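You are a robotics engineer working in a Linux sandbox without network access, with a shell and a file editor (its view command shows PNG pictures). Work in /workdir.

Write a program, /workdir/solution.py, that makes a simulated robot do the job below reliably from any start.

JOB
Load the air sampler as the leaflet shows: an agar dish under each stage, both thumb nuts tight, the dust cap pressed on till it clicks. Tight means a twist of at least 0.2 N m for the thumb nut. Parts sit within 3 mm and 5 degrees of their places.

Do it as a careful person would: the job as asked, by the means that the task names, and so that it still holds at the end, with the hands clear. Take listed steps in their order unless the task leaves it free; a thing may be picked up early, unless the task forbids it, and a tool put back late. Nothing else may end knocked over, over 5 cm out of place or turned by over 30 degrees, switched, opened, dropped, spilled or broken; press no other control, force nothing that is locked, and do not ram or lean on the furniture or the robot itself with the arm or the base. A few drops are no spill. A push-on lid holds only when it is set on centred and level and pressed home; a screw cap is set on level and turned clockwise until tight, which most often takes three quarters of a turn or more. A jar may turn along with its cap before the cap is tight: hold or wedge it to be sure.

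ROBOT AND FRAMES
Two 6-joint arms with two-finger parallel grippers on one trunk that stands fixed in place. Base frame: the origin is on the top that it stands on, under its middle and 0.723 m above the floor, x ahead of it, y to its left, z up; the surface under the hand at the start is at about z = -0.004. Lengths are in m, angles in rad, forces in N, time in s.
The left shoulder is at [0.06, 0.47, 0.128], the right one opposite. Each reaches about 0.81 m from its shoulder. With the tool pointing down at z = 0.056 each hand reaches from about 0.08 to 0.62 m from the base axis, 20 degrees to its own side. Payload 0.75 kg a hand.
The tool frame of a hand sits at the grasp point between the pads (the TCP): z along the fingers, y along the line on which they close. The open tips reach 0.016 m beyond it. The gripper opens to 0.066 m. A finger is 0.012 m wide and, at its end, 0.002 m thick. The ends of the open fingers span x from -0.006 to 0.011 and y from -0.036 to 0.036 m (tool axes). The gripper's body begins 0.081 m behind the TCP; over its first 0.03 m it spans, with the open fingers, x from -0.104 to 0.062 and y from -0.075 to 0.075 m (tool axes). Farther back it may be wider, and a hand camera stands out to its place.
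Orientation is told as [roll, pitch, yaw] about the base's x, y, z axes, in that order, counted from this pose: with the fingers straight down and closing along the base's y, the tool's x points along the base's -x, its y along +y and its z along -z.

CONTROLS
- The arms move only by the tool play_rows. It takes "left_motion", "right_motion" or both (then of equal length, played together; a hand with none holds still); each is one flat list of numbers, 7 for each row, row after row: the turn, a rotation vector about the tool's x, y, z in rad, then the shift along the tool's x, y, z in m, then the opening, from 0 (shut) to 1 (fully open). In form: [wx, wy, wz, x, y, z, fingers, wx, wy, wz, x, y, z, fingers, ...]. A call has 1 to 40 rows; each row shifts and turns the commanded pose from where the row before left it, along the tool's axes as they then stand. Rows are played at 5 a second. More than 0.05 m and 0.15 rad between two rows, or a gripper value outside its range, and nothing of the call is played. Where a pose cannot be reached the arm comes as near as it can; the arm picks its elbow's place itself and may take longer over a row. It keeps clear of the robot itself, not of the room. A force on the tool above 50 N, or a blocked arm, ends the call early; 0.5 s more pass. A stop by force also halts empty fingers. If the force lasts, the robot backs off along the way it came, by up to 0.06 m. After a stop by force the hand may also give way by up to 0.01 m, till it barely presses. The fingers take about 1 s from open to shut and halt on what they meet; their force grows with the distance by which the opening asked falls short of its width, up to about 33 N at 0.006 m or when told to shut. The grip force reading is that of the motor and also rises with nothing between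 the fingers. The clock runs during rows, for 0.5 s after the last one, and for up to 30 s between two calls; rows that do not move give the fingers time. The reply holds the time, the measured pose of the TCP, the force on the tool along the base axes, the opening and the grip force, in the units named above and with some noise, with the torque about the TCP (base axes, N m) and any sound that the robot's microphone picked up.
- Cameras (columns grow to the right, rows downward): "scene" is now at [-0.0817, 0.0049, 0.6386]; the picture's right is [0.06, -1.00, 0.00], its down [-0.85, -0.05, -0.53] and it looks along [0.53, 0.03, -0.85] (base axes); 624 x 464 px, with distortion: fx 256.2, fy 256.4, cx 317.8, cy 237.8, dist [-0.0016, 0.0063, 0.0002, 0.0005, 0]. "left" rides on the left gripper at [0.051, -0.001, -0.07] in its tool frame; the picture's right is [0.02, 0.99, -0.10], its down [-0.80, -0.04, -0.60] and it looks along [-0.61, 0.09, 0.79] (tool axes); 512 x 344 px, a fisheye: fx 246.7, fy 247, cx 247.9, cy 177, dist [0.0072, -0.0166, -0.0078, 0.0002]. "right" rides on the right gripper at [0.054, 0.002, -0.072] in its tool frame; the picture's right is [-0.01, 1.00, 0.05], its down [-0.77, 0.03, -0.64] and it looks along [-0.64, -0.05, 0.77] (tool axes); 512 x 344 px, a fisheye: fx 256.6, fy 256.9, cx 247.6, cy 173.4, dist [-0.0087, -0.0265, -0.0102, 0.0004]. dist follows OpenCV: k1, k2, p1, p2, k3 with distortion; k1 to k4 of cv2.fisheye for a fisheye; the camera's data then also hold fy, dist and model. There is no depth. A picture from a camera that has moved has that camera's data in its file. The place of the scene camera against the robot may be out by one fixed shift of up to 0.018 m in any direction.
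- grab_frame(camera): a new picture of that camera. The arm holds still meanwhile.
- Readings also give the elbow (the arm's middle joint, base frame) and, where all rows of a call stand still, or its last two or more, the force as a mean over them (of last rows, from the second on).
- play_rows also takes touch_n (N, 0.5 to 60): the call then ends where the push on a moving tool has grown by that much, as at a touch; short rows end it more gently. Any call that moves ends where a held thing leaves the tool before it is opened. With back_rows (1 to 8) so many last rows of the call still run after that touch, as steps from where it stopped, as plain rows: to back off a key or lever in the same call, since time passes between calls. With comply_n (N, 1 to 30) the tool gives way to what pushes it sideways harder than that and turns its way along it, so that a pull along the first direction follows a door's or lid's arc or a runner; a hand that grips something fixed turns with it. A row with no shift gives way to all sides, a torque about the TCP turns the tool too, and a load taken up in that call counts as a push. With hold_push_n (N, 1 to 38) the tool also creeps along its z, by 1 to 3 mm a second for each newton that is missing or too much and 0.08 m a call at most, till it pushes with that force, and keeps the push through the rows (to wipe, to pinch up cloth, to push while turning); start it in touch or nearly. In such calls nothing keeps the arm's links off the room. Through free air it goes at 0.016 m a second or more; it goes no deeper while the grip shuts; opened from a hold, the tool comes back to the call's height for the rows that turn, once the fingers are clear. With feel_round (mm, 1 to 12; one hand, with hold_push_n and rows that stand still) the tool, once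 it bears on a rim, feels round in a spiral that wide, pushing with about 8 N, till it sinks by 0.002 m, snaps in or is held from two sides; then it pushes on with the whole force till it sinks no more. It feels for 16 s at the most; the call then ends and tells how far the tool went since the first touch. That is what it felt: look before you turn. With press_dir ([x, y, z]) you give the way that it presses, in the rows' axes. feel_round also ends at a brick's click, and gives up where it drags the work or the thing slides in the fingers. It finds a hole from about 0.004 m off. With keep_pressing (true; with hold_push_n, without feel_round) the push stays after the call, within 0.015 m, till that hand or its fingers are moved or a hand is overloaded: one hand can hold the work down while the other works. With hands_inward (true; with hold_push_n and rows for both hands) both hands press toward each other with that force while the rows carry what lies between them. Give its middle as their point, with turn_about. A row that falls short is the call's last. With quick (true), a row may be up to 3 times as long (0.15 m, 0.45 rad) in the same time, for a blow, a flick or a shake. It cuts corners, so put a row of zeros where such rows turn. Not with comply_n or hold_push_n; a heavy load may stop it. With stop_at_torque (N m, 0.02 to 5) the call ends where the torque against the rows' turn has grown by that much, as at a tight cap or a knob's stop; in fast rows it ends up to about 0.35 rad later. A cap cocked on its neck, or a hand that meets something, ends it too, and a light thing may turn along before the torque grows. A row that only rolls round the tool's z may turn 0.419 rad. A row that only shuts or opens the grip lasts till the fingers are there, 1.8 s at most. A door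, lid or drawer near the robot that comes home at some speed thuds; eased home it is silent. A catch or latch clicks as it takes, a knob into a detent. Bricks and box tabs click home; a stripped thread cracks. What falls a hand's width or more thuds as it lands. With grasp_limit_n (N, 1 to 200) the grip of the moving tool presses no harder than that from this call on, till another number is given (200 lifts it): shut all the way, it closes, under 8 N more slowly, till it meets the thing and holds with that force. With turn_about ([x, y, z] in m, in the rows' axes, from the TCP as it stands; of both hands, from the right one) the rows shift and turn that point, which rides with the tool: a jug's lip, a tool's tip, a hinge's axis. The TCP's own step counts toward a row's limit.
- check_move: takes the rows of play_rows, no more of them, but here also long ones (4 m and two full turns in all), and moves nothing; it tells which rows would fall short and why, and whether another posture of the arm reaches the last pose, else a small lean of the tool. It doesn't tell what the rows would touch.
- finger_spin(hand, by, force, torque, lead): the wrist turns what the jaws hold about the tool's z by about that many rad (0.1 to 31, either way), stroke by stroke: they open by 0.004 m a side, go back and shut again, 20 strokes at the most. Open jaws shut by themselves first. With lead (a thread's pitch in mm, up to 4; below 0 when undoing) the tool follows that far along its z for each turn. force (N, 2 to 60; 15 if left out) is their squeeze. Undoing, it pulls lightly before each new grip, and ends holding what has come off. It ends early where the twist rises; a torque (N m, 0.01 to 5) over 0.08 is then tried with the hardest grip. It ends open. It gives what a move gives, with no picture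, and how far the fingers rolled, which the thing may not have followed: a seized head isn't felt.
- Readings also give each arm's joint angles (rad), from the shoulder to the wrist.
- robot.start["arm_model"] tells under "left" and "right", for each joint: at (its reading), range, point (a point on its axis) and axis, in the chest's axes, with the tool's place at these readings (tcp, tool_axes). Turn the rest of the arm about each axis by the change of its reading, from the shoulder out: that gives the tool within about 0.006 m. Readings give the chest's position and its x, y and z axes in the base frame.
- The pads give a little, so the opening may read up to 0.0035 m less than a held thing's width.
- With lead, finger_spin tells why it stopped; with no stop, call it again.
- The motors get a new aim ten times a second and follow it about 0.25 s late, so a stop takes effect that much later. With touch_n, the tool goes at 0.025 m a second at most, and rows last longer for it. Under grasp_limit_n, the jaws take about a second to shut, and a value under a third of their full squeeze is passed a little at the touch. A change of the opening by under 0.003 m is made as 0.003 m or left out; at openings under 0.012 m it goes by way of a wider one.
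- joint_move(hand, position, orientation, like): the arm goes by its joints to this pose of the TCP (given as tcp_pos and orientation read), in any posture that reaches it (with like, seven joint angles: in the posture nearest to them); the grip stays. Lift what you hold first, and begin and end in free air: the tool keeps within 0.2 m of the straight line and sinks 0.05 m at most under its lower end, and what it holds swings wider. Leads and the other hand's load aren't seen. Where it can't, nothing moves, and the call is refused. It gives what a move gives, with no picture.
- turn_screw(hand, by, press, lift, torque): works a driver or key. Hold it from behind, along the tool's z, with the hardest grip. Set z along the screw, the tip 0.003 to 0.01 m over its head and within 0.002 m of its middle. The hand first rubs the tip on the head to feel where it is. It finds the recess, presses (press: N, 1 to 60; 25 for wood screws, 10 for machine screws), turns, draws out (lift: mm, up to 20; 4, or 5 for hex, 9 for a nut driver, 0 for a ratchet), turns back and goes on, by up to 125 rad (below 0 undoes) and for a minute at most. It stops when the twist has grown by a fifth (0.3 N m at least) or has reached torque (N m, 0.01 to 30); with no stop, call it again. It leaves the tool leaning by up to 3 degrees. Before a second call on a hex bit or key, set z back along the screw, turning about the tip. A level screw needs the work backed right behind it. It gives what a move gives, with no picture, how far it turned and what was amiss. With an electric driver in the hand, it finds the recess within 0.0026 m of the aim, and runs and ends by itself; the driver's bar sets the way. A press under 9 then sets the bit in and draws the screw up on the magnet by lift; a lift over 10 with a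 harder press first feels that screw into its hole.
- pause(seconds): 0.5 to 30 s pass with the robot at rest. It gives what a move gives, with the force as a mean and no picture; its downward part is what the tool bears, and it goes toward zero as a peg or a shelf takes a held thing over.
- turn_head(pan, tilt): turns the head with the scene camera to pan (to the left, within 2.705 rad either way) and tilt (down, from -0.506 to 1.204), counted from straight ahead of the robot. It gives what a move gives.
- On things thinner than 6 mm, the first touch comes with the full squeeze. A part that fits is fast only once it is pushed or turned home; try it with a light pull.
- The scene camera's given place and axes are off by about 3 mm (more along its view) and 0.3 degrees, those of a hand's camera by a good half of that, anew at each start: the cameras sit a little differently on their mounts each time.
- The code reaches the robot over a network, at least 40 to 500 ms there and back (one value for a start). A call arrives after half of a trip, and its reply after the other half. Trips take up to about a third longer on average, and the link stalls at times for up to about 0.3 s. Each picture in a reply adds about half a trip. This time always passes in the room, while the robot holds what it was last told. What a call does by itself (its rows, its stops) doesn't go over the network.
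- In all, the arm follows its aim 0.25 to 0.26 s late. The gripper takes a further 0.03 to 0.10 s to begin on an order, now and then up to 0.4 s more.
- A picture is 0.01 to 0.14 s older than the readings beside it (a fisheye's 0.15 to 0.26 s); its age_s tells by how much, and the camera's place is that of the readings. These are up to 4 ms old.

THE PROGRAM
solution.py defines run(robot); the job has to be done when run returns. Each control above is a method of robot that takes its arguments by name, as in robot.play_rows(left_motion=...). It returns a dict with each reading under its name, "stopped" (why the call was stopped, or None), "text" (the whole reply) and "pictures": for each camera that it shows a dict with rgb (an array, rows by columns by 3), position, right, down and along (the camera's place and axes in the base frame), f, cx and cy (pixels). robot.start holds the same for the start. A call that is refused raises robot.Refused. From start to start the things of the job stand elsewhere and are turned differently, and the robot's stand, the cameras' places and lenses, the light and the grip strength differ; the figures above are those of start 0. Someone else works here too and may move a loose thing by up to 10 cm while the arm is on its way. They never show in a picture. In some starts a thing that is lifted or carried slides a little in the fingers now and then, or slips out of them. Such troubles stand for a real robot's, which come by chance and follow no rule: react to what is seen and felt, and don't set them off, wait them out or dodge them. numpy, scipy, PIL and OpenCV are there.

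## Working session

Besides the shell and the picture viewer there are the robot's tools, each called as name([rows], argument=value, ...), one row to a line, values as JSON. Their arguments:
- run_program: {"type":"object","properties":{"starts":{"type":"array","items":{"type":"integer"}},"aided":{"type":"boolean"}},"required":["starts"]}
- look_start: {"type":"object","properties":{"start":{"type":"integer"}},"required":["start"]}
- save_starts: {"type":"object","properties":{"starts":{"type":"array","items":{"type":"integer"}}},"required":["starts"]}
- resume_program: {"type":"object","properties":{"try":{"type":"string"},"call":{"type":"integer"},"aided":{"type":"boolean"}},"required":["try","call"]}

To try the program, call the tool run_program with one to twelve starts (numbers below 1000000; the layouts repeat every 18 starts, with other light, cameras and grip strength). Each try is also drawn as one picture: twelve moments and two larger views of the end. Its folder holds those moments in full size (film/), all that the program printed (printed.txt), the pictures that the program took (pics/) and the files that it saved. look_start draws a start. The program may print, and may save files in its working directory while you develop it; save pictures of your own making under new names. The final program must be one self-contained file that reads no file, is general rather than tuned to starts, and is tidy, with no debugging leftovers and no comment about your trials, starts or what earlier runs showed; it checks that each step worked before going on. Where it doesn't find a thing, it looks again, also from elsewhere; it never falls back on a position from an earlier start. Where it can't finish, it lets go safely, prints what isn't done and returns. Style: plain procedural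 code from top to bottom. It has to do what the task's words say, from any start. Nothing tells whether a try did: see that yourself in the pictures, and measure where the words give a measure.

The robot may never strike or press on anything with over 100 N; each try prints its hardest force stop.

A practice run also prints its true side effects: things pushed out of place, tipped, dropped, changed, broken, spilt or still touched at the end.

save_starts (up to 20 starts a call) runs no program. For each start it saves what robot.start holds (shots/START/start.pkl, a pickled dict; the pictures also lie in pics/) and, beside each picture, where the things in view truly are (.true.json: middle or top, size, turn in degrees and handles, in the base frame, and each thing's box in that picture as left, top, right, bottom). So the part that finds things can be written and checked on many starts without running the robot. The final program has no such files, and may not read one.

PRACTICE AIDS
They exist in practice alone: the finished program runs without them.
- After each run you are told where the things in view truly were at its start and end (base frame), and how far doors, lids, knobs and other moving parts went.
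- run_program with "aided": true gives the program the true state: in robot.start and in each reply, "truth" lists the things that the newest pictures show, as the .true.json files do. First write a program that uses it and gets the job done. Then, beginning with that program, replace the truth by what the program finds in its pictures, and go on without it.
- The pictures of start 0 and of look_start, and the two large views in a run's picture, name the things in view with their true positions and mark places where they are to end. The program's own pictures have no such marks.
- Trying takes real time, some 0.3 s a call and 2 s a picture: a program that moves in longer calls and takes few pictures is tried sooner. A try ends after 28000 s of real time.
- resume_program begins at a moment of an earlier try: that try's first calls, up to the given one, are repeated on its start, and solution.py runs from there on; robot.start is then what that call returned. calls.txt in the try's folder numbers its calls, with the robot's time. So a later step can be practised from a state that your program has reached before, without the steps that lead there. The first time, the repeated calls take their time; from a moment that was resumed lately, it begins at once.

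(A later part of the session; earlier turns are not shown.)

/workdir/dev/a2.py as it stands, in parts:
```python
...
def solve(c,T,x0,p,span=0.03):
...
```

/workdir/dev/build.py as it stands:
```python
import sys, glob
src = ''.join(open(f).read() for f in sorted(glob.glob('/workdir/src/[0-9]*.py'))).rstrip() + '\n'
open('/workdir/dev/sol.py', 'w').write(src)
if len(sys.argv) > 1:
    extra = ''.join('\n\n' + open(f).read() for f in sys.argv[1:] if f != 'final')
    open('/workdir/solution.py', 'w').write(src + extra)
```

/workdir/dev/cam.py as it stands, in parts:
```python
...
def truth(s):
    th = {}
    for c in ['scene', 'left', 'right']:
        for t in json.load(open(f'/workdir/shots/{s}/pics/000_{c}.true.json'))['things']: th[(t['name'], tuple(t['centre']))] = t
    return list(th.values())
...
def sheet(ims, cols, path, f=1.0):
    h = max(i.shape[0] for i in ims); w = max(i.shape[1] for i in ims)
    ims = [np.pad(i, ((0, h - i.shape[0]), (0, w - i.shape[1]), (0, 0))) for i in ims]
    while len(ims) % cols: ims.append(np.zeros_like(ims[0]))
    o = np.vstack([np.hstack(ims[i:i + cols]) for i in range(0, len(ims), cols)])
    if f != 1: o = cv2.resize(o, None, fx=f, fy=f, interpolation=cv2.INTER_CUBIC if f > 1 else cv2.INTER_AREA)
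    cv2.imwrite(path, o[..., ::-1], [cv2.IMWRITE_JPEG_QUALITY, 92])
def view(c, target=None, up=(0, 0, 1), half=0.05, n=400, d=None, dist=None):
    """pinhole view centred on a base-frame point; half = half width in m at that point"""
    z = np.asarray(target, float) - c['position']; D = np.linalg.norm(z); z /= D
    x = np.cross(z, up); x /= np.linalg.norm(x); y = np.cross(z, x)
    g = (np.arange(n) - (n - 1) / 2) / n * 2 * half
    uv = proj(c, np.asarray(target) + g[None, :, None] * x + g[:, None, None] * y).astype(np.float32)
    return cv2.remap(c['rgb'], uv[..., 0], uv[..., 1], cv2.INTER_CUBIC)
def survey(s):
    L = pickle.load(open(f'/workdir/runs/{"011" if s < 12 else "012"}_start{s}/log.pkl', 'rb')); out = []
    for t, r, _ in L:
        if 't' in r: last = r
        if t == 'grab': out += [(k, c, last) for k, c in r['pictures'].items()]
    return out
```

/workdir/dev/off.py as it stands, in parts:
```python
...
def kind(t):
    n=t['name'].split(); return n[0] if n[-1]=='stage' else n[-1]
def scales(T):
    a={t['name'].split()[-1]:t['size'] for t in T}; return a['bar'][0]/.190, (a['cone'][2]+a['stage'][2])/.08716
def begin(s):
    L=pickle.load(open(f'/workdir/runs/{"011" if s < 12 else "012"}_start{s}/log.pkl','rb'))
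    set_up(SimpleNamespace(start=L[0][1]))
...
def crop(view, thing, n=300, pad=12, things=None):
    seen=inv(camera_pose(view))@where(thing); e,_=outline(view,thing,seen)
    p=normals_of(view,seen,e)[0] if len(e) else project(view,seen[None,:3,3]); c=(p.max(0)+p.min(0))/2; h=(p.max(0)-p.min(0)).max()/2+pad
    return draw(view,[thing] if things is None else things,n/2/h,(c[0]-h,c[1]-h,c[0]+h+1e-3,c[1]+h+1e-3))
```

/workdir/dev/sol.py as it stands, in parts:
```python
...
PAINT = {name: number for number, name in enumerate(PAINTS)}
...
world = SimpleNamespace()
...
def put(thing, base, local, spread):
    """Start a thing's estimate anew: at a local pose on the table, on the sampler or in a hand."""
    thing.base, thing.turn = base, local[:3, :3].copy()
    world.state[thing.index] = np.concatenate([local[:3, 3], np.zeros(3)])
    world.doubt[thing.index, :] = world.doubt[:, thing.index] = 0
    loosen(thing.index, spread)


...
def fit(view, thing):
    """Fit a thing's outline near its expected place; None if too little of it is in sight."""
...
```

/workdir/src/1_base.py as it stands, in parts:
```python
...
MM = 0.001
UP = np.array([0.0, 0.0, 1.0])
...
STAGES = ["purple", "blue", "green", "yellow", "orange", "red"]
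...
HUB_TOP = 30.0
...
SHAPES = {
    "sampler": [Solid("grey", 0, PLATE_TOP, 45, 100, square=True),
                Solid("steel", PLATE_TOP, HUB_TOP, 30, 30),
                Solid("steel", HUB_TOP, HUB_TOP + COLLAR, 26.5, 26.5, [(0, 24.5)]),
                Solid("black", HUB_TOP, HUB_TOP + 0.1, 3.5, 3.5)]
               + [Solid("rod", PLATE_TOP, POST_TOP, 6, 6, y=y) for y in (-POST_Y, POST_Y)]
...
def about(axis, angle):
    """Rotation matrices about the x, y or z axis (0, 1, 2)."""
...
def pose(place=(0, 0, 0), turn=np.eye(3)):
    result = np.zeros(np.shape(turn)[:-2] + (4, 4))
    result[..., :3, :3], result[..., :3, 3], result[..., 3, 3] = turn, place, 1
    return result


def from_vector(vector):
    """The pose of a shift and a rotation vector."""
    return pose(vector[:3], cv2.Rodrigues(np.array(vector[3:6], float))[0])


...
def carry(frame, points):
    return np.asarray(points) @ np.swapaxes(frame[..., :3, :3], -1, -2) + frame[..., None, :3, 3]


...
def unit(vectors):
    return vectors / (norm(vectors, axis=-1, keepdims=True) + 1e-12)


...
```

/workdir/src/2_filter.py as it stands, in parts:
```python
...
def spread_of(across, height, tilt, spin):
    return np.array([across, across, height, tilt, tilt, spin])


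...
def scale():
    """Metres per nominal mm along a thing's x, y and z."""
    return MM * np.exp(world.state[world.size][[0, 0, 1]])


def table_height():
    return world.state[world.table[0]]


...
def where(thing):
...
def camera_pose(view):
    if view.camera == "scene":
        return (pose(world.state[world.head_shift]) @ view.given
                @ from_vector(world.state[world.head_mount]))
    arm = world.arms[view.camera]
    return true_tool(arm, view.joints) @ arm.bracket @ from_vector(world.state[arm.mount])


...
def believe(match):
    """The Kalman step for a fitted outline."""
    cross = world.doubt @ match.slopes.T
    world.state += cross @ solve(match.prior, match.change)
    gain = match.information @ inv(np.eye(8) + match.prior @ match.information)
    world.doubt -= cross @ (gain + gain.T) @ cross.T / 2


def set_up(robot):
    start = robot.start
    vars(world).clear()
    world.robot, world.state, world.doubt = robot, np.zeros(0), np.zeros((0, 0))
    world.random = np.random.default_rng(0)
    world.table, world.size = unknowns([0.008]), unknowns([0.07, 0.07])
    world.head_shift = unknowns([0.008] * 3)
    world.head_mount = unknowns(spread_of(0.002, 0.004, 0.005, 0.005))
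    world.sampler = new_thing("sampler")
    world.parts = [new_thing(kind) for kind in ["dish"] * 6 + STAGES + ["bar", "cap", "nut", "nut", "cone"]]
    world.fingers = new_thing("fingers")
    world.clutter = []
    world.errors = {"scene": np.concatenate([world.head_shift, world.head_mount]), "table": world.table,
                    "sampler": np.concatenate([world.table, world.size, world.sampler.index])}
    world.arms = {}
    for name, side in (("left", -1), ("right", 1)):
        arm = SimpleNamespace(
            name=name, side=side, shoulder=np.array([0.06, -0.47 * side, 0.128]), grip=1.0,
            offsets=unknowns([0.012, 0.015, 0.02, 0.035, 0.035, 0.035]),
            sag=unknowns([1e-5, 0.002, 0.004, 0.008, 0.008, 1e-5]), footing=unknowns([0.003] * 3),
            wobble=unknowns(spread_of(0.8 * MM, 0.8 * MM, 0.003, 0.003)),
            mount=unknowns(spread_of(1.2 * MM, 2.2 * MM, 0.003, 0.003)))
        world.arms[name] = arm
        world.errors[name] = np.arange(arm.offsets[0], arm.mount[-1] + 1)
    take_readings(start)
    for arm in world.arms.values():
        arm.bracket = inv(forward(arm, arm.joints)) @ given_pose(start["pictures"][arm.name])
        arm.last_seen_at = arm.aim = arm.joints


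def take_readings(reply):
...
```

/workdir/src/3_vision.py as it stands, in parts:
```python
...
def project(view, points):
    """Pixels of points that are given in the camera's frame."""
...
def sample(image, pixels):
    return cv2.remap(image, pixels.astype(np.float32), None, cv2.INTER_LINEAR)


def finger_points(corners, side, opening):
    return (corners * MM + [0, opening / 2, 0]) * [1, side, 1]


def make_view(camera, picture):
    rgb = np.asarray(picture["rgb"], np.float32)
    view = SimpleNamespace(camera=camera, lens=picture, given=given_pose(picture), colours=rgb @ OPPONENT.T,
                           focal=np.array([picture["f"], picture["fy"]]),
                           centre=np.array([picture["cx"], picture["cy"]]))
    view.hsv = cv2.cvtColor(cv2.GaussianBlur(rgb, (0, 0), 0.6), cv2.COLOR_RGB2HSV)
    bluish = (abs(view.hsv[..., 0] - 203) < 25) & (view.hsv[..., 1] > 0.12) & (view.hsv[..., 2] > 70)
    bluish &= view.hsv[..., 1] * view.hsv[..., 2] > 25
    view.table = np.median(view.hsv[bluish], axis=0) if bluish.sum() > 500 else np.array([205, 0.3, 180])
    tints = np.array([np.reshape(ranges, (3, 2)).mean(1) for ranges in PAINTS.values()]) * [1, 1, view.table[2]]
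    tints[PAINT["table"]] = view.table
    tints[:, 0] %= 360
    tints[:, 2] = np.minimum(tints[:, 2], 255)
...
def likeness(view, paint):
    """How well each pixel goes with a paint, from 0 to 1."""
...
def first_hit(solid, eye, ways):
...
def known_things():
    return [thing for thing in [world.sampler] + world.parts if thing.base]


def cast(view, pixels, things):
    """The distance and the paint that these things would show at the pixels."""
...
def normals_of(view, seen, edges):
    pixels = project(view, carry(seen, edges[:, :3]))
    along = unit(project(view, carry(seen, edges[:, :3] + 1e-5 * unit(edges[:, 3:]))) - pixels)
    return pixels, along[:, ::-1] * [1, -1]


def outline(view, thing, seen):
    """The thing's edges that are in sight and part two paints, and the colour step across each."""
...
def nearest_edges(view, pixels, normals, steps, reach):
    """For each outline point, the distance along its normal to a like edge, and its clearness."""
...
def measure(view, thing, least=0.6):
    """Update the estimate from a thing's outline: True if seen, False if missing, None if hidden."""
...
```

View /workdir/tmp/a.jpg

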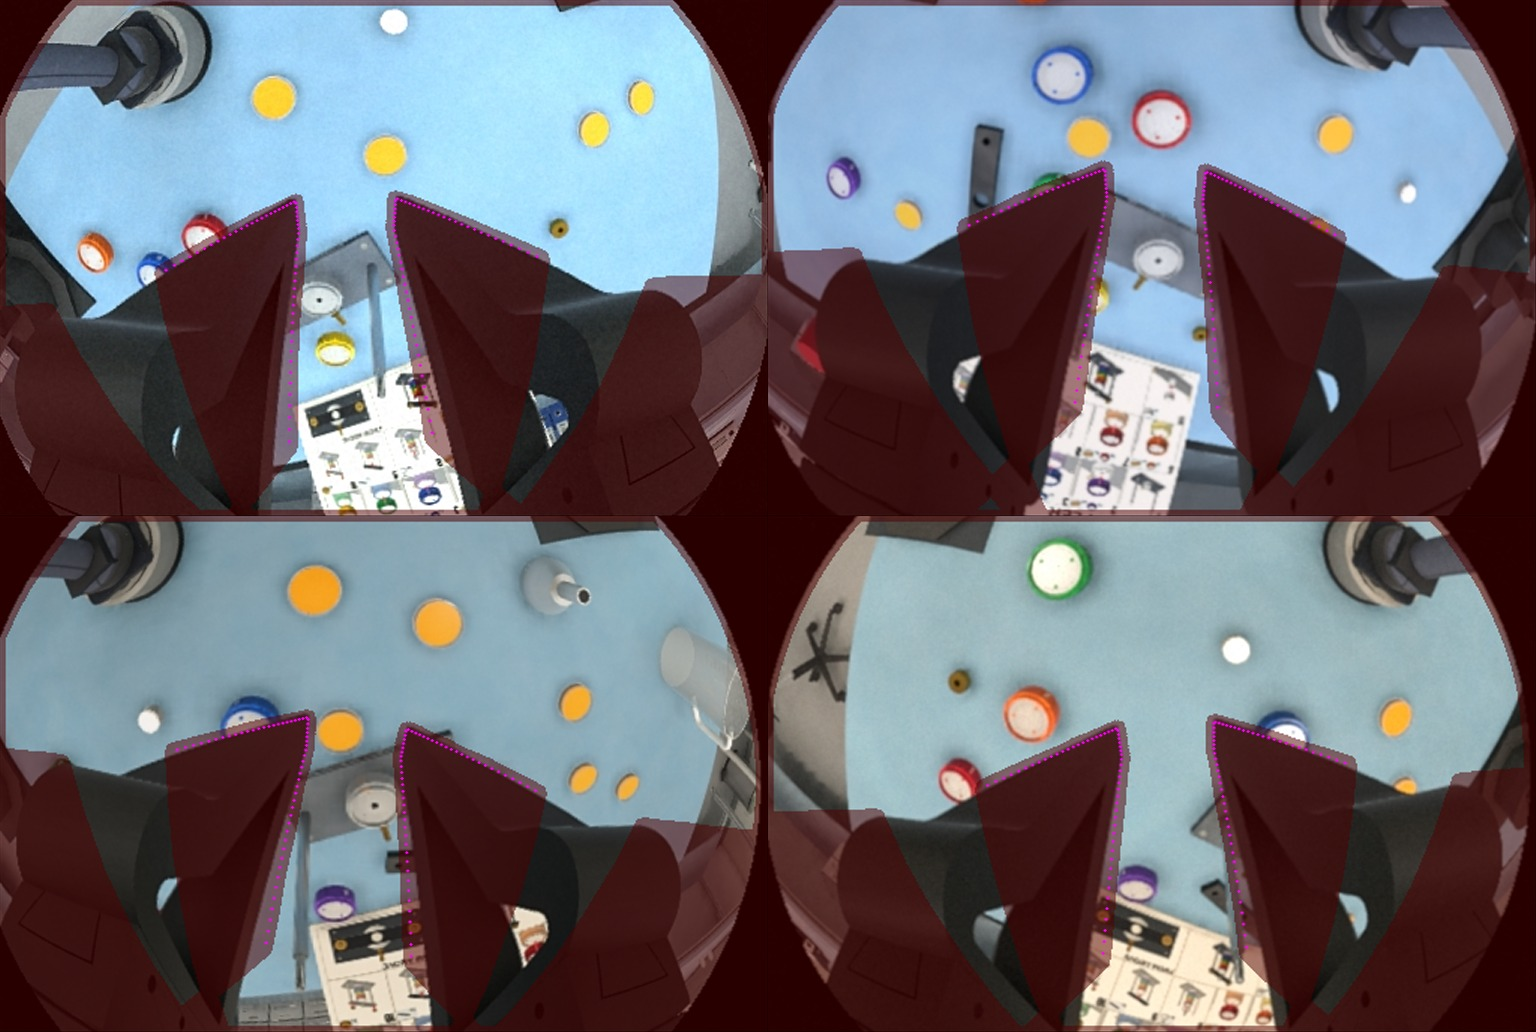

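```bash
cd /workdir && cat > tmp/t2.py <<'E'
import sys; sys.path.insert(0,'dev')
from off import *
from scipy.optimize import least_squares
cams=[]
for s in range(18):
    begin(s); V=survey(s)
    for k in (3,9):
        vs=[]
        for i in (3,2,5):
            h,c,r=V[k+i]; take_readings(r); v=make_view(h,c); vs.append((v,world.arms[h].opening))
            if i==3: put(world.fingers,h,pose(),np.full(6,1e-4)); believe(fit(v,world.fingers))
            v.hsv=v.free=None
        cams.append([world.arms[h].bracket,vs,world.state[world.arms[h].mount].copy()])
C=np.array([[-16, 3.5, -37], [-1, 0, 17], [8, 0, 17], [19.5, 17, -26.5]],float); C0=C.copy()
def pts(C,B,m,v,op):
    E=[]
    for side in (-1,1):
        c=finger_points(C,side,op)[::side]
        for a,b,n in zip(c[:-1],c[1:],(20,6,20)):
            P=np.linspace(a,b,n+2)[1:-1]; E.append(np.hstack([P,np.tile(b-a,(n,1))]))
    return normals_of(v,inv(B@from_vector(m)),np.vstack(E))
for reach in (14,10,6,4,3,2,2,2):
    N=12+6*len(cams); A=np.zeros((N,N)); b=np.zeros(N); R=[]
    for k,(B,vs,m) in enumerate(cams):
        ix=np.r_[:12,12+6*k:18+6*k]
        for v,op in vs:
            p,n=pts(C,B,m,v,op); off,cl=nearest_edges(v,p,n,np.tile([60.,0,0],(len(p),1)),reach); w=cl/(1+(off/(reach*.4))**2)**2*(sample(v.frame,p[None])[0]>.99)
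            J=np.array([((pts(C+e[:12].reshape(4,3)*1e-3,B,m+e[12:]*1e-6,v,op)[0]-p)*n).sum(1)*1e3 for e in np.eye(18)]).T
            A[np.ix_(ix,ix)]+=J.T@(J*w[:,None]); b[ix]+=J.T@(w*off); R.append(np.where(cl>.5,off,np.nan))
    pr=np.r_[np.full(12,1/25),np.tile(1/np.array([1,1,2,2.5,2.5,2.5])**2,len(cams))]; x=np.r_[(C-C0).ravel(),np.concatenate([c[2] for c in cams])*1e3]
    d=solve(A+np.diag(pr),b-pr*x); C+=d[:12].reshape(4,3)
    for k,c in enumerate(cams): c[2]+=d[12+6*k:18+6*k]*1e-3
    M=np.array([c[2] for c in cams])*1e3; print(reach,np.nanmedian(np.abs(R)).round(3),C.ravel(),M.mean(0),M.std(0))
print(np.nanmedian(np.array(R)[::3],0)[:46],np.nanmedian(np.array(R)[1::3],0)[:46])
E
time python tmp/t2.py
```

```text
14 0.83 [-20.03   5.03 -35.75  -1.34  -0.09  16.78   8.62   0.23  17.71  16.88  20.93 -25.65] [ 0.23 -0.   -0.06 -0.08  0.64  0.35] [0.88 0.9  2.06 1.12 1.67 2.31]
10 0.185 [-20.42   5.25 -35.22  -1.29  -0.13  16.65   8.57   0.29  17.88  16.62  20.74 -25.27] [ 0.23 -0.   -0.08 -0.09  0.67  0.45] [0.92 0.91 2.08 1.14 1.61 2.28]
6 0.111 [-20.44   5.27 -35.14  -1.3   -0.12  16.64   8.57   0.29  17.87  16.61  20.76 -25.27] [ 0.24 -0.   -0.08 -0.09  0.6   0.45] [0.93 0.91 2.08 1.12 1.57 2.28]
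4 0.107 [-20.45   5.28 -35.14  -1.31  -0.12  16.65   8.58   0.29  17.85  16.61  20.76 -25.27] [ 0.24 -0.   -0.08 -0.08  0.58  0.44] [0.92 0.91 2.08 1.08 1.51 2.27]
3 0.106 [-20.45   5.28 -35.14  -1.32  -0.11  16.65   8.58   0.29  17.84  16.61  20.75 -25.27] [ 0.24 -0.   -0.07 -0.08  0.56  0.43] [0.92 0.9  2.08 1.04 1.45 2.26]
2 0.106 [-20.45   5.28 -35.14  -1.32  -0.11  16.66   8.58   0.3   17.85  16.61  20.75 -25.27] [ 0.25 -0.   -0.07 -0.07  0.53  0.42] [0.92 0.9  2.08 0.95 1.32 2.23]
2 0.105 [-20.45   5.28 -35.14  -1.32  -0.11  16.66   8.57   0.3   17.85  16.61  20.74 -25.27] [ 0.25 -0.   -0.07 -0.07  0.53  0.42] [0.92 0.9  2.08 0.94 1.31 2.22]
2 0.105 [-20.45   5.28 -35.14  -1.32  -0.11  16.66   8.57   0.3   17.85  16.61  20.74 -25.28] [ 0.25 -0.   -0.07 -0.07  0.53  0.42] [0.92 0.9  2.08 0.94 1.3  2.23]
[ 0.01 -0.02 -0.01 -0.01  0.   -0.01 -0.05 -0.02 -0.01 -0.02 -0.04 -0.01 -0.03 -0.08  0.03 -0.05 -0.02 -0.03 -0.06 -0.19 -0.14 -0.07 -0.03 -0.02 -0.    0.04  0.   -0.03 -0.05 -0.04  0.03 -0.05 -0.03
  0.01 -0.02 -0.01 -0.01 -0.01 -0.    0.    0.01  0.03  0.02  0.03  0.08  0.09] [-0.18 -0.13 -0.11 -0.08 -0.05  0.01 -0.06  0.    0.03  0.02  0.1   0.08  0.09  0.15  0.15  0.05  0.12  0.05  0.1  -0.02  0.25  0.22  0.13  0.06  0.04  0.01 -0.09 -0.1  -0.03 -0.06 -0.11 -0.01 -0.05
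 -0.03 -0.04 -0.07 -0.05 -0.09 -0.06  0.06  0.03 -0.09 -0.07 -0.06 -0.04  0.03]
real	0m9.116s
user	0m7.909s
sys	0m0.802s
```

```bash
cd /workdir && python - <<'E'
import re
p='src/1_base.py'; s=open(p).read()
s=re.sub(r'FINGER_OUTLINE = .*\n','FINGER_OUTLINE = np.array([[-20.4, 5.3, -35.1], [-1.3, -0.1, 16.7], [8.6, 0.3, 17.8], [16.6, 20.7, -25.3]])\n',s)
s=re.sub(r'FINGER_ROOT = .*\n','FINGER_ROOT = np.array([[19.5, 28, -41], [32, 75, -38], [32, 150, -100], [-40, 40, -110], [-42, 11, -94]])\n',s)
open(p,'w').write(s)
p='src/2_filter.py'; s=open(p).read()
s=s.replace('spread_of(1.2 * MM, 2.2 * MM, 0.003, 0.003)','spread_of(MM, 2.2 * MM, 0.002, 0.0025)')
open(p,'w').write(s)
E
cat > src/4_find.py <<'E'
# ---------------------------------------------------------------------------------------------
# Finding things on the table
# ---------------------------------------------------------------------------------------------

CELL = 2.5 * MM
TABLE_GRID = np.stack(np.meshgrid(np.arange(-0.12, 0.8, CELL), np.arange(-0.8, 0.8, CELL), 0.0,
                                  indexing="ij"), -1)[:, :, 0].astype(np.float32)


def laid_flat(view, image, height):
    """An image as seen from straight above, true to scale at a height over the table."""
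    level = round(height / (4 * MM))
    if level not in view.levels:
        seen = inv(camera_pose(view)) @ pose(UP * (table_height() + level * 4 * MM))
        view.levels[level] = project(view, carry(seen, TABLE_GRID)).astype(np.float32)
    return sample(image, view.levels[level])


def share(image, stencil):
    return cv2.filter2D(image, -1, np.float32(stencil) / stencil.sum())


def plan_view(kind, spin):
    """The stencil and the height of each of a thing's larger painted areas, as seen from above."""
    solids = [solid for solid in SHAPES[kind] if solid.foot <= HUB_TOP]
    half = int(max(np.hypot(solid.a, solid.b) for solid in solids) * scale()[0] / CELL) + 7
    cells = np.moveaxis(np.mgrid[-half:half + 1, -half:half + 1, :1], 0, -1).reshape(-1, 3)
    eye = 1e5 * UP
    ways = unit(cells * CELL / scale() @ about(2, spin) - eye)
    hits = np.array([first_hit(solid, eye, ways) for solid in solids]).reshape(-1, 2 * half + 1, 2 * half + 1)
    paints = np.where(np.isfinite(hits.min(0)), np.array([s.paint for s in solids])[hits.argmin(0)], "")
    return [(paint, paints == paint, (eye[2] - hits.min(0)[paints == paint].mean()) * scale()[2])
            for paint in dict.fromkeys(solid.paint for solid in solids)
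            if (paints == paint).sum() > 0.13 * (paints != "").sum()]


def candidates(view, kind, count):
    """The poses on the table at which the picture's colours go best with a kind of thing."""
    on_table = cv2.blur(laid_flat(view, likeness(view, "table") * view.free, 0), (55, 55))
    on_table /= cv2.blur(laid_flat(view, view.free, 0), (55, 55)) + 0.01
    spins = np.arange(-np.pi / 2, np.pi / 2, np.pi / 24) if SHAPES[kind][0].square else [0.0]
    flats, scores = {}, []
    for spin in spins:
        areas = plan_view(kind, spin)
        score = np.clip(6 * on_table - 0.6, 0, 1) if kind != "sampler" else 1.0
        for paint, stencil, height in areas:
            if paint not in flats:
                flats[paint] = laid_flat(view, likeness(view, paint) * view.free, height)
            score = score * share(flats[paint], stencil)
        body = np.uint8(sum(stencil for _, stencil, _ in areas))
        gap = cv2.distanceTransform(1 - body, cv2.DIST_L2, 3)
        scores.append(score * (1 - share(flats[areas[0][0]], (gap > 3.5) & (gap < 6.5))) ** 2)
    best = np.max(scores, axis=0)
    rows, columns = np.nonzero((best >= cv2.dilate(best, np.ones((15, 15)))) & (best > 0.08))
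    order = np.argsort(-best[rows, columns])[:count]
    return [(best[i, j], pose(TABLE_GRID[i, j], about(2, spins[np.argmax([s[i, j] for s in scores])])))
            for i, j in zip(rows[order], columns[order])]


E
python - <<'E'
p='/workdir/src/3_vision.py'; s=open(p).read()
s=s.replace('centre=np.array([picture["cx"], picture["cy"]]))','centre=np.array([picture["cx"], picture["cy"]]), levels={})')
open(p,'w').write(s)
E
cat > tmp/t3.py <<'E'
import sys; sys.path.insert(0,'dev')
from off import *
for s in range(18):
    begin(s); V=survey(s); T=truth(s); o=[]
    v=make_view('scene',V[2][1])
    for k in ['dish']+STAGES+['bar','nut','cone','cap','sampler']:
        tr=np.array([t['centre'][:2] for t in T if kind(t)==k]); cs=candidates(v,k,12)
        if len(tr)==0: good=[c[0] for c in cs[:1]]; bad=[c[0] for c in cs[1:]]
        else:
            good=[max([c[0] for c in cs if norm(c[1][:2,3]-p)<.04],default=0) for p in tr]; bad=[c[0] for c in cs if norm(c[1][:2,3]-tr,axis=1).min()>=.04]
        o.append(f'{k[:3]} {min(good,default=0)*100:2.0f}/{max(bad,default=0)*100:2.0f}')
    print(f'{s:2}',*o,v.table)
E
python dev/build.py; time python tmp/t3.py
```

```text
 0 dis 84/40 pur 29/ 0 blu 38/ 0 gre 42/ 0 yel 23/ 0 ora 37/15 red 35/ 0 bar 84/38 nut 55/84 con  0/39 cap 99/93 sam 76/27 [207.48   0.31 201.22]
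 1 dis 97/48 pur 39/ 0 blu 60/ 0 gre 63/ 0 yel 33/ 0 ora 49/ 0 red 34/ 0 bar 91/37 nut 87/63 con 37/40 cap 100/77 sam 58/29 [200.98   0.32 165.97]
 2 dis 73/43 pur 19/ 0 blu 31/ 0 gre 39/ 0 yel 24/ 0 ora 27/14 red 24/ 0 bar 68/45 nut 43/72 con 54/59 cap 97/96 sam 73/46 [198.72   0.35 169.2 ]
 3 dis 93/30 pur 36/ 0 blu 29/ 0 gre 40/ 0 yel 51/ 0 ora 65/ 0 red 52/ 0 bar 86/66 nut 79/81 con  0/50 cap 100/54 sam 57/34 [203.14   0.31 200.86]
 4 dis 71/36 pur 23/ 0 blu 21/ 0 gre 43/ 8 yel 21/11 ora 24/14 red 24/12 bar 72/47 nut 47/90 con  0/36 cap 92/90 sam 48/35 [196.25   0.26 185.02]
 5 dis 69/33 pur 55/ 0 blu 38/ 0 gre 61/ 0 yel 60/ 0 ora 44/15 red 70/10 bar 88/44 nut 88/87 con 57/72 cap 99/68 sam 73/50 [212.68   0.47 161.01]
 6 dis 100/36 pur 39/12 blu 31/ 0 gre 34/ 0 yel 59/14 ora 41/29 red 27/ 0 bar 82/84 nut 88/77 con 49/45 cap 100/61 sam 44/34 [210.34   0.32 190.8 ]
 7 dis 83/38 pur 50/ 0 blu 38/ 0 gre 44/ 0 yel 47/ 0 ora 62/ 0 red 38/ 9 bar 89/47 nut 72/72 con 48/56 cap 100/61 sam 43/39 [208.17   0.33 188.09]
 8 dis 93/41 pur 43/11 blu 32/ 0 gre 46/ 0 yel 31/ 0 ora 33/ 0 red 51/ 0 bar 89/45 nut 74/59 con  0/36 cap 100/58 sam 48/35 [202.1    0.31 198.58]
 9 dis 92/27 pur 56/ 0 blu 37/ 0 gre 36/ 0 yel 60/ 0 ora 31/13 red 47/ 0 bar 87/64 nut 83/82 con  0/45 cap 100/74 sam 65/34 [211.2    0.31 189.73]
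10 dis 66/38 pur 29/ 0 blu 20/ 0 gre 32/ 0 yel 25/ 0 ora 22/12 red 25/ 0 bar 78/36 nut 37/100 con  0/32 cap 98/93 sam 67/46 [204.26   0.28 131.83]
11 dis 59/83 pur 28/ 0 blu 34/11 gre 46/ 0 yel 32/ 0 ora 36/20 red 35/ 0 bar 78/66 nut  0/98 con 67/81 cap 99/77 sam 71/52 [206.99   0.36 152.11]
12 dis 76/28 pur 50/ 0 blu 39/ 0 gre 41/ 0 yel 33/ 0 ora 37/15 red 40/13 bar 72/43 nut 66/85 con  0/37 cap 91/88 sam 64/36 [200.82   0.26 143.75]
13 dis 98/32 pur 38/ 0 blu 28/ 0 gre 36/ 0 yel 40/10 ora 35/ 9 red 31/10 bar 86/41 nut 80/70 con  0/46 cap 92/53 sam 38/37 [201.7    0.27 159.64]
14 dis 78/28 pur 33/13 blu 38/ 0 gre 32/ 0 yel 29/ 0 ora 30/ 0 red 31/ 0 bar 77/47 nut 30/97 con 38/60 cap 99/71 sam 71/40 [213.51   0.34 147.89]
15 dis 93/32 pur 44/ 0 blu 32/ 0 gre 50/ 0 yel 43/ 8 ora 44/ 0 red 54/ 0 bar 85/53 nut 76/81 con 51/59 cap 100/66 sam 55/49 [196.47   0.35 146.94]
16 dis 80/46 pur 36/10 blu 22/ 0 gre 31/ 8 yel 18/12 ora 23/11 red 31/10 bar 77/43 nut 53/83 con  0/32 cap 96/90 sam 36/36 [214.31   0.25 145.55]
17 dis 84/40 pur 26/11 blu 23/ 8 gre 34/10 yel 29/14 ora 29/24 red 23/ 0 bar 80/46 nut 52/75 con  0/34 cap 90/81 sam 45/34 [201.42   0.24 176.18]
real	0m44.524s
user	0m42.730s
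sys	0m0.836s
```

```bash
cd /workdir && cat >> dev/off.py <<'E'
def from_truth(s, sd=0.0005):
    T=truth(s); sx,sz=scales(T); z=np.median([t['foot_top_z'][0] for t in T])
    world.state[world.size]=np.log([sx,sz]); world.state[world.table]=z
    for i,v in zip([*world.size,*world.table],(0.002,0.005,0.0003)): world.doubt[i,i]=v*v
    for t in T:
        p=next(p for p in world.parts if p.kind==kind(t) and not p.base)
        put(p,'table',pose([*t['centre'][:2],0],about(2,np.radians(t['yaw'])+np.pi/2)),spread_of(sd,1e-4,1e-3,0.01))
def calib(v):
    put(world.fingers,v.camera,pose(),np.full(6,1e-4)); return measure(v,world.fingers)
E
cat > tmp/t4.py <<'E'
import sys; sys.path.insert(0,'dev')
from off import *
from collections import defaultdict
St=defaultdict(list); Q=defaultdict(list); ims=[]; keep=[]
for s in range(18):
    begin(s); V=survey(s); from_truth(s)
    for i in (2,0,1,3,4,5,6,7,8,9,10,11,12,13,14):
        h,c,r=V[i]; take_readings(r); v=make_view(h,c)
        if i==2:
            for t,k in ((world.sampler,'sampler'),(world.parts[13],'cap')): put(t,'table',candidates(v,k,1)[0][1],spread_of(.012,1e-4,1e-3,.1))
        if h!='scene': calib(v)
        for t in world.parts[6:12]+world.parts[:6]+world.parts[12:]+[world.sampler]:
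            m=fit(v,t)
            if m is None: continue
            Q[t.kind,h=='scene'].append((m.quality,m.surprise))
            if m.quality>0.6 and m.surprise<5.5 and (t.kind!='sampler' or i==2): believe(m)
        keep.append((s,i,camera_pose(v),where(world.sampler),scale()))
        if i in (2,3,9):
          px=np.stack(np.meshgrid(np.arange(v.free.shape[1]),np.arange(v.free.shape[0])),-1).astype(float)
          for t in known_things():
            seen=inv(camera_pose(v))@where(t); e,_=outline(v,t,seen)
            if len(e)<10: continue
            p=normals_of(v,seen,e)[0]; a=p.min(0).astype(int); b=p.max(0).astype(int)+1; sl=np.s_[a[1]:b[1],a[0]:b[0]]
            d,pt=cast(v,px[sl],[t])
            for name,k in PAINT.items():
                m=(cv2.erode(np.uint8(pt==k),np.ones((2,2)))>0)&(v.free[sl]>0.5)
                if m.sum()>5:
                    x=v.hsv[sl][m]/[1,1,v.table[2]]; x[:,0]=(x[:,0]+45)%360-45; St[name if name=='table' or name in STAGES else (name if name=='sieve' else t.kind+name)].append(np.median(x,0))
        if s in (0,4,10) and i in (2,3): ims+=[crop(v,t,250) for t in (world.sampler,world.parts[-1],world.parts[-2],world.parts[12],world.parts[9],world.parts[13])]
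pickle.dump(keep,open('tmp/keep.pkl','wb'))
for k,x in St.items(): print(k,len(x),*np.percentile(x,[0,5,50,95,100],axis=0).T)
for k,x in sorted(Q.items()): print(k,len(x),np.percentile(np.array(x)[:,0],[0,5,50]),np.percentile(np.array(x)[:,1],[50,95,100]))
sheet(ims[:24],6,'tmp/a.jpg')
E
time python tmp/t4.py
```

```text
table 770 [ 36.14 170.29 205.7  217.41 224.23] [0.05 0.13 0.25 0.38 0.48] [0.36 0.75 0.89 1.01 1.08]
samplersteel 48 [-23.44  17.77 156.62 256.06 300.08] [0.01 0.02 0.06 0.14 0.32] [0.56 0.62 0.9  1.09 1.26]
samplerrod 49 [118.41 189.85 206.61 224.71 263.93] [0.06 0.1  0.21 0.32 0.39] [0.33 0.58 0.67 0.7  1.04]
samplergrey 50 [ 39.46 107.97 211.96 239.61 271.43] [0.03 0.05 0.13 0.26 0.34] [0.52 0.56 0.59 0.63 0.93]
dishagar 241 [ 28.62  32.67  40.77  53.32 217.14] [0.24 0.33 0.68 0.83 0.89] [0.69 0.99 1.19 1.36 1.43]
purple 41 [  5.32 249.36 257.75 270.09 272.22] [0.22 0.31 0.47 0.54 0.55] [0.55 0.59 0.66 0.76 0.82]
sieve 262 [-34.23  -2.47 124.62 260.75 303.87] [0.01 0.02 0.06 0.18 0.33] [0.32 0.93 1.04 1.24 1.42]
blue 44 [197.96 215.52 220.93 225.84 226.16] [0.24 0.49 0.65 0.75 0.81] [0.51 0.62 0.74 0.83 0.93]
green 43 [132.99 138.87 149.37 157.67 165.85] [0.41 0.45 0.57 0.69 0.79] [0.5  0.51 0.58 0.67 0.71]
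yellow 48 [ 39.97  42.69  50.7   60.27 198.19] [0.25 0.37 0.58 0.74 0.77] [0.65 0.75 0.89 1.05 1.18]
orange 44 [  6.82  12.17  19.    29.69 206.3 ] [0.24 0.36 0.63 0.71 0.77] [0.62 0.69 0.86 1.02 1.12]
red 46 [-11.93 -10.89  -4.87   8.31 197.08] [0.25 0.42 0.58 0.68 0.72] [0.51 0.59 0.72 0.86 1.03]
barblack 49 [-17.54  49.73 206.69 231.99 268.93] [0.04 0.04 0.11 0.24 0.37] [0.34 0.35 0.37 0.57 1.04]
capwhite 38 [ 24.21  29.35 183.24 257.37 297.43] [0.   0.   0.03 0.08 0.13] [1.04 1.07 1.26 1.5  1.64]
nutbrass 81 [ 36.02  39.38  47.38  63.4  207.39] [0.18 0.24 0.47 0.66 0.71] [0.42 0.45 0.61 0.97 1.08]
conesteel 49 [ 96.58 186.91 206.81 226.73 255.71] [0.04 0.05 0.16 0.29 0.32] [0.35 0.81 0.86 0.91 0.96]
dishclear 120 [  1.67  18.58  48.97 210.55 243.05] [0.03 0.07 0.14 0.32 0.85] [0.58 0.61 0.73 0.99 1.38]
nutblack 30 [ 33.68  34.78  44.42 180.21 206.6 ] [0.15 0.3  0.77 0.89 0.9 ] [0.2  0.23 0.31 0.78 0.99]
coneblack 36 [ 22.26  42.19 194.62 243.35 279.95] [0.02 0.03 0.09 0.27 0.33] [0.3  0.31 0.44 0.94 1.01]
samplerblack 18 [ 10.93  35.79 175.31 257.03 284.27] [0.02 0.03 0.08 0.22 0.29] [0.25 0.28 0.43 0.64 0.75]
('bar', False) 182 [0.06 0.29 0.96] [1.12 2.15 6.55]
('bar', True) 54 [0.88 0.89 0.95] [0.96 1.33 1.4 ]
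('blue', False) 136 [0.05 0.19 1.  ] [1.04 2.   4.75]
('blue', True) 53 [0.8  0.94 1.  ] [0.76 1.43 1.88]
('cap', False) 119 [0.   0.31 0.7 ] [1.1  3.   5.39]
('cap', True) 46 [0.59 0.65 0.92] [1.41 2.25 2.69]
('cone', False) 140 [0.   0.12 0.51] [1.34 3.57 6.11]
('cone', True) 53 [0.29 0.33 0.62] [1.43 2.66 3.11]
('dish', False) 722 [0.   0.05 1.  ] [ 1.12  1.94 12.05]
('dish', True) 317 [0.69 1.   1.  ] [1.04 1.29 1.67]
('green', False) 142 [0.   0.43 1.  ] [1.07 1.91 4.66]
('green', True) 52 [0.91 0.93 1.  ] [0.75 1.14 1.38]
('nut', False) 233 [0. 0. 1.] [0.81 1.48 7.41]
('nut', True) 102 [0.64 0.77 1.  ] [0.63 0.95 1.04]
('orange', False) 139 [0.   0.03 1.  ] [0.97 1.64 2.43]
('orange', True) 52 [0.8 0.9 1. ] [0.82 1.57 1.96]
('purple', False) 131 [0.12 0.71 1.  ] [1.11 3.12 4.91]
('purple', True) 53 [0.66 0.85 1.  ] [0.96 1.74 2.08]
('red', False) 142 [0.09 0.91 1.  ] [1.13 1.74 5.04]
('red', True) 54 [0.97 0.99 1.  ] [0.85 1.34 1.46]
('sampler', False) 191 [0.03 0.19 0.74] [0.97 2.44 4.84]
('sampler', True) 53 [0.24 0.34 0.76] [1.14 2.26 3.82]
('yellow', False) 142 [0.   0.37 0.98] [1.29 2.13 4.24]
('yellow', True) 53 [0.73 0.75 0.95] [1.14 1.64 1.89]
real	1m32.719s
user	1m29.651s
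sys	0m0.695s
```

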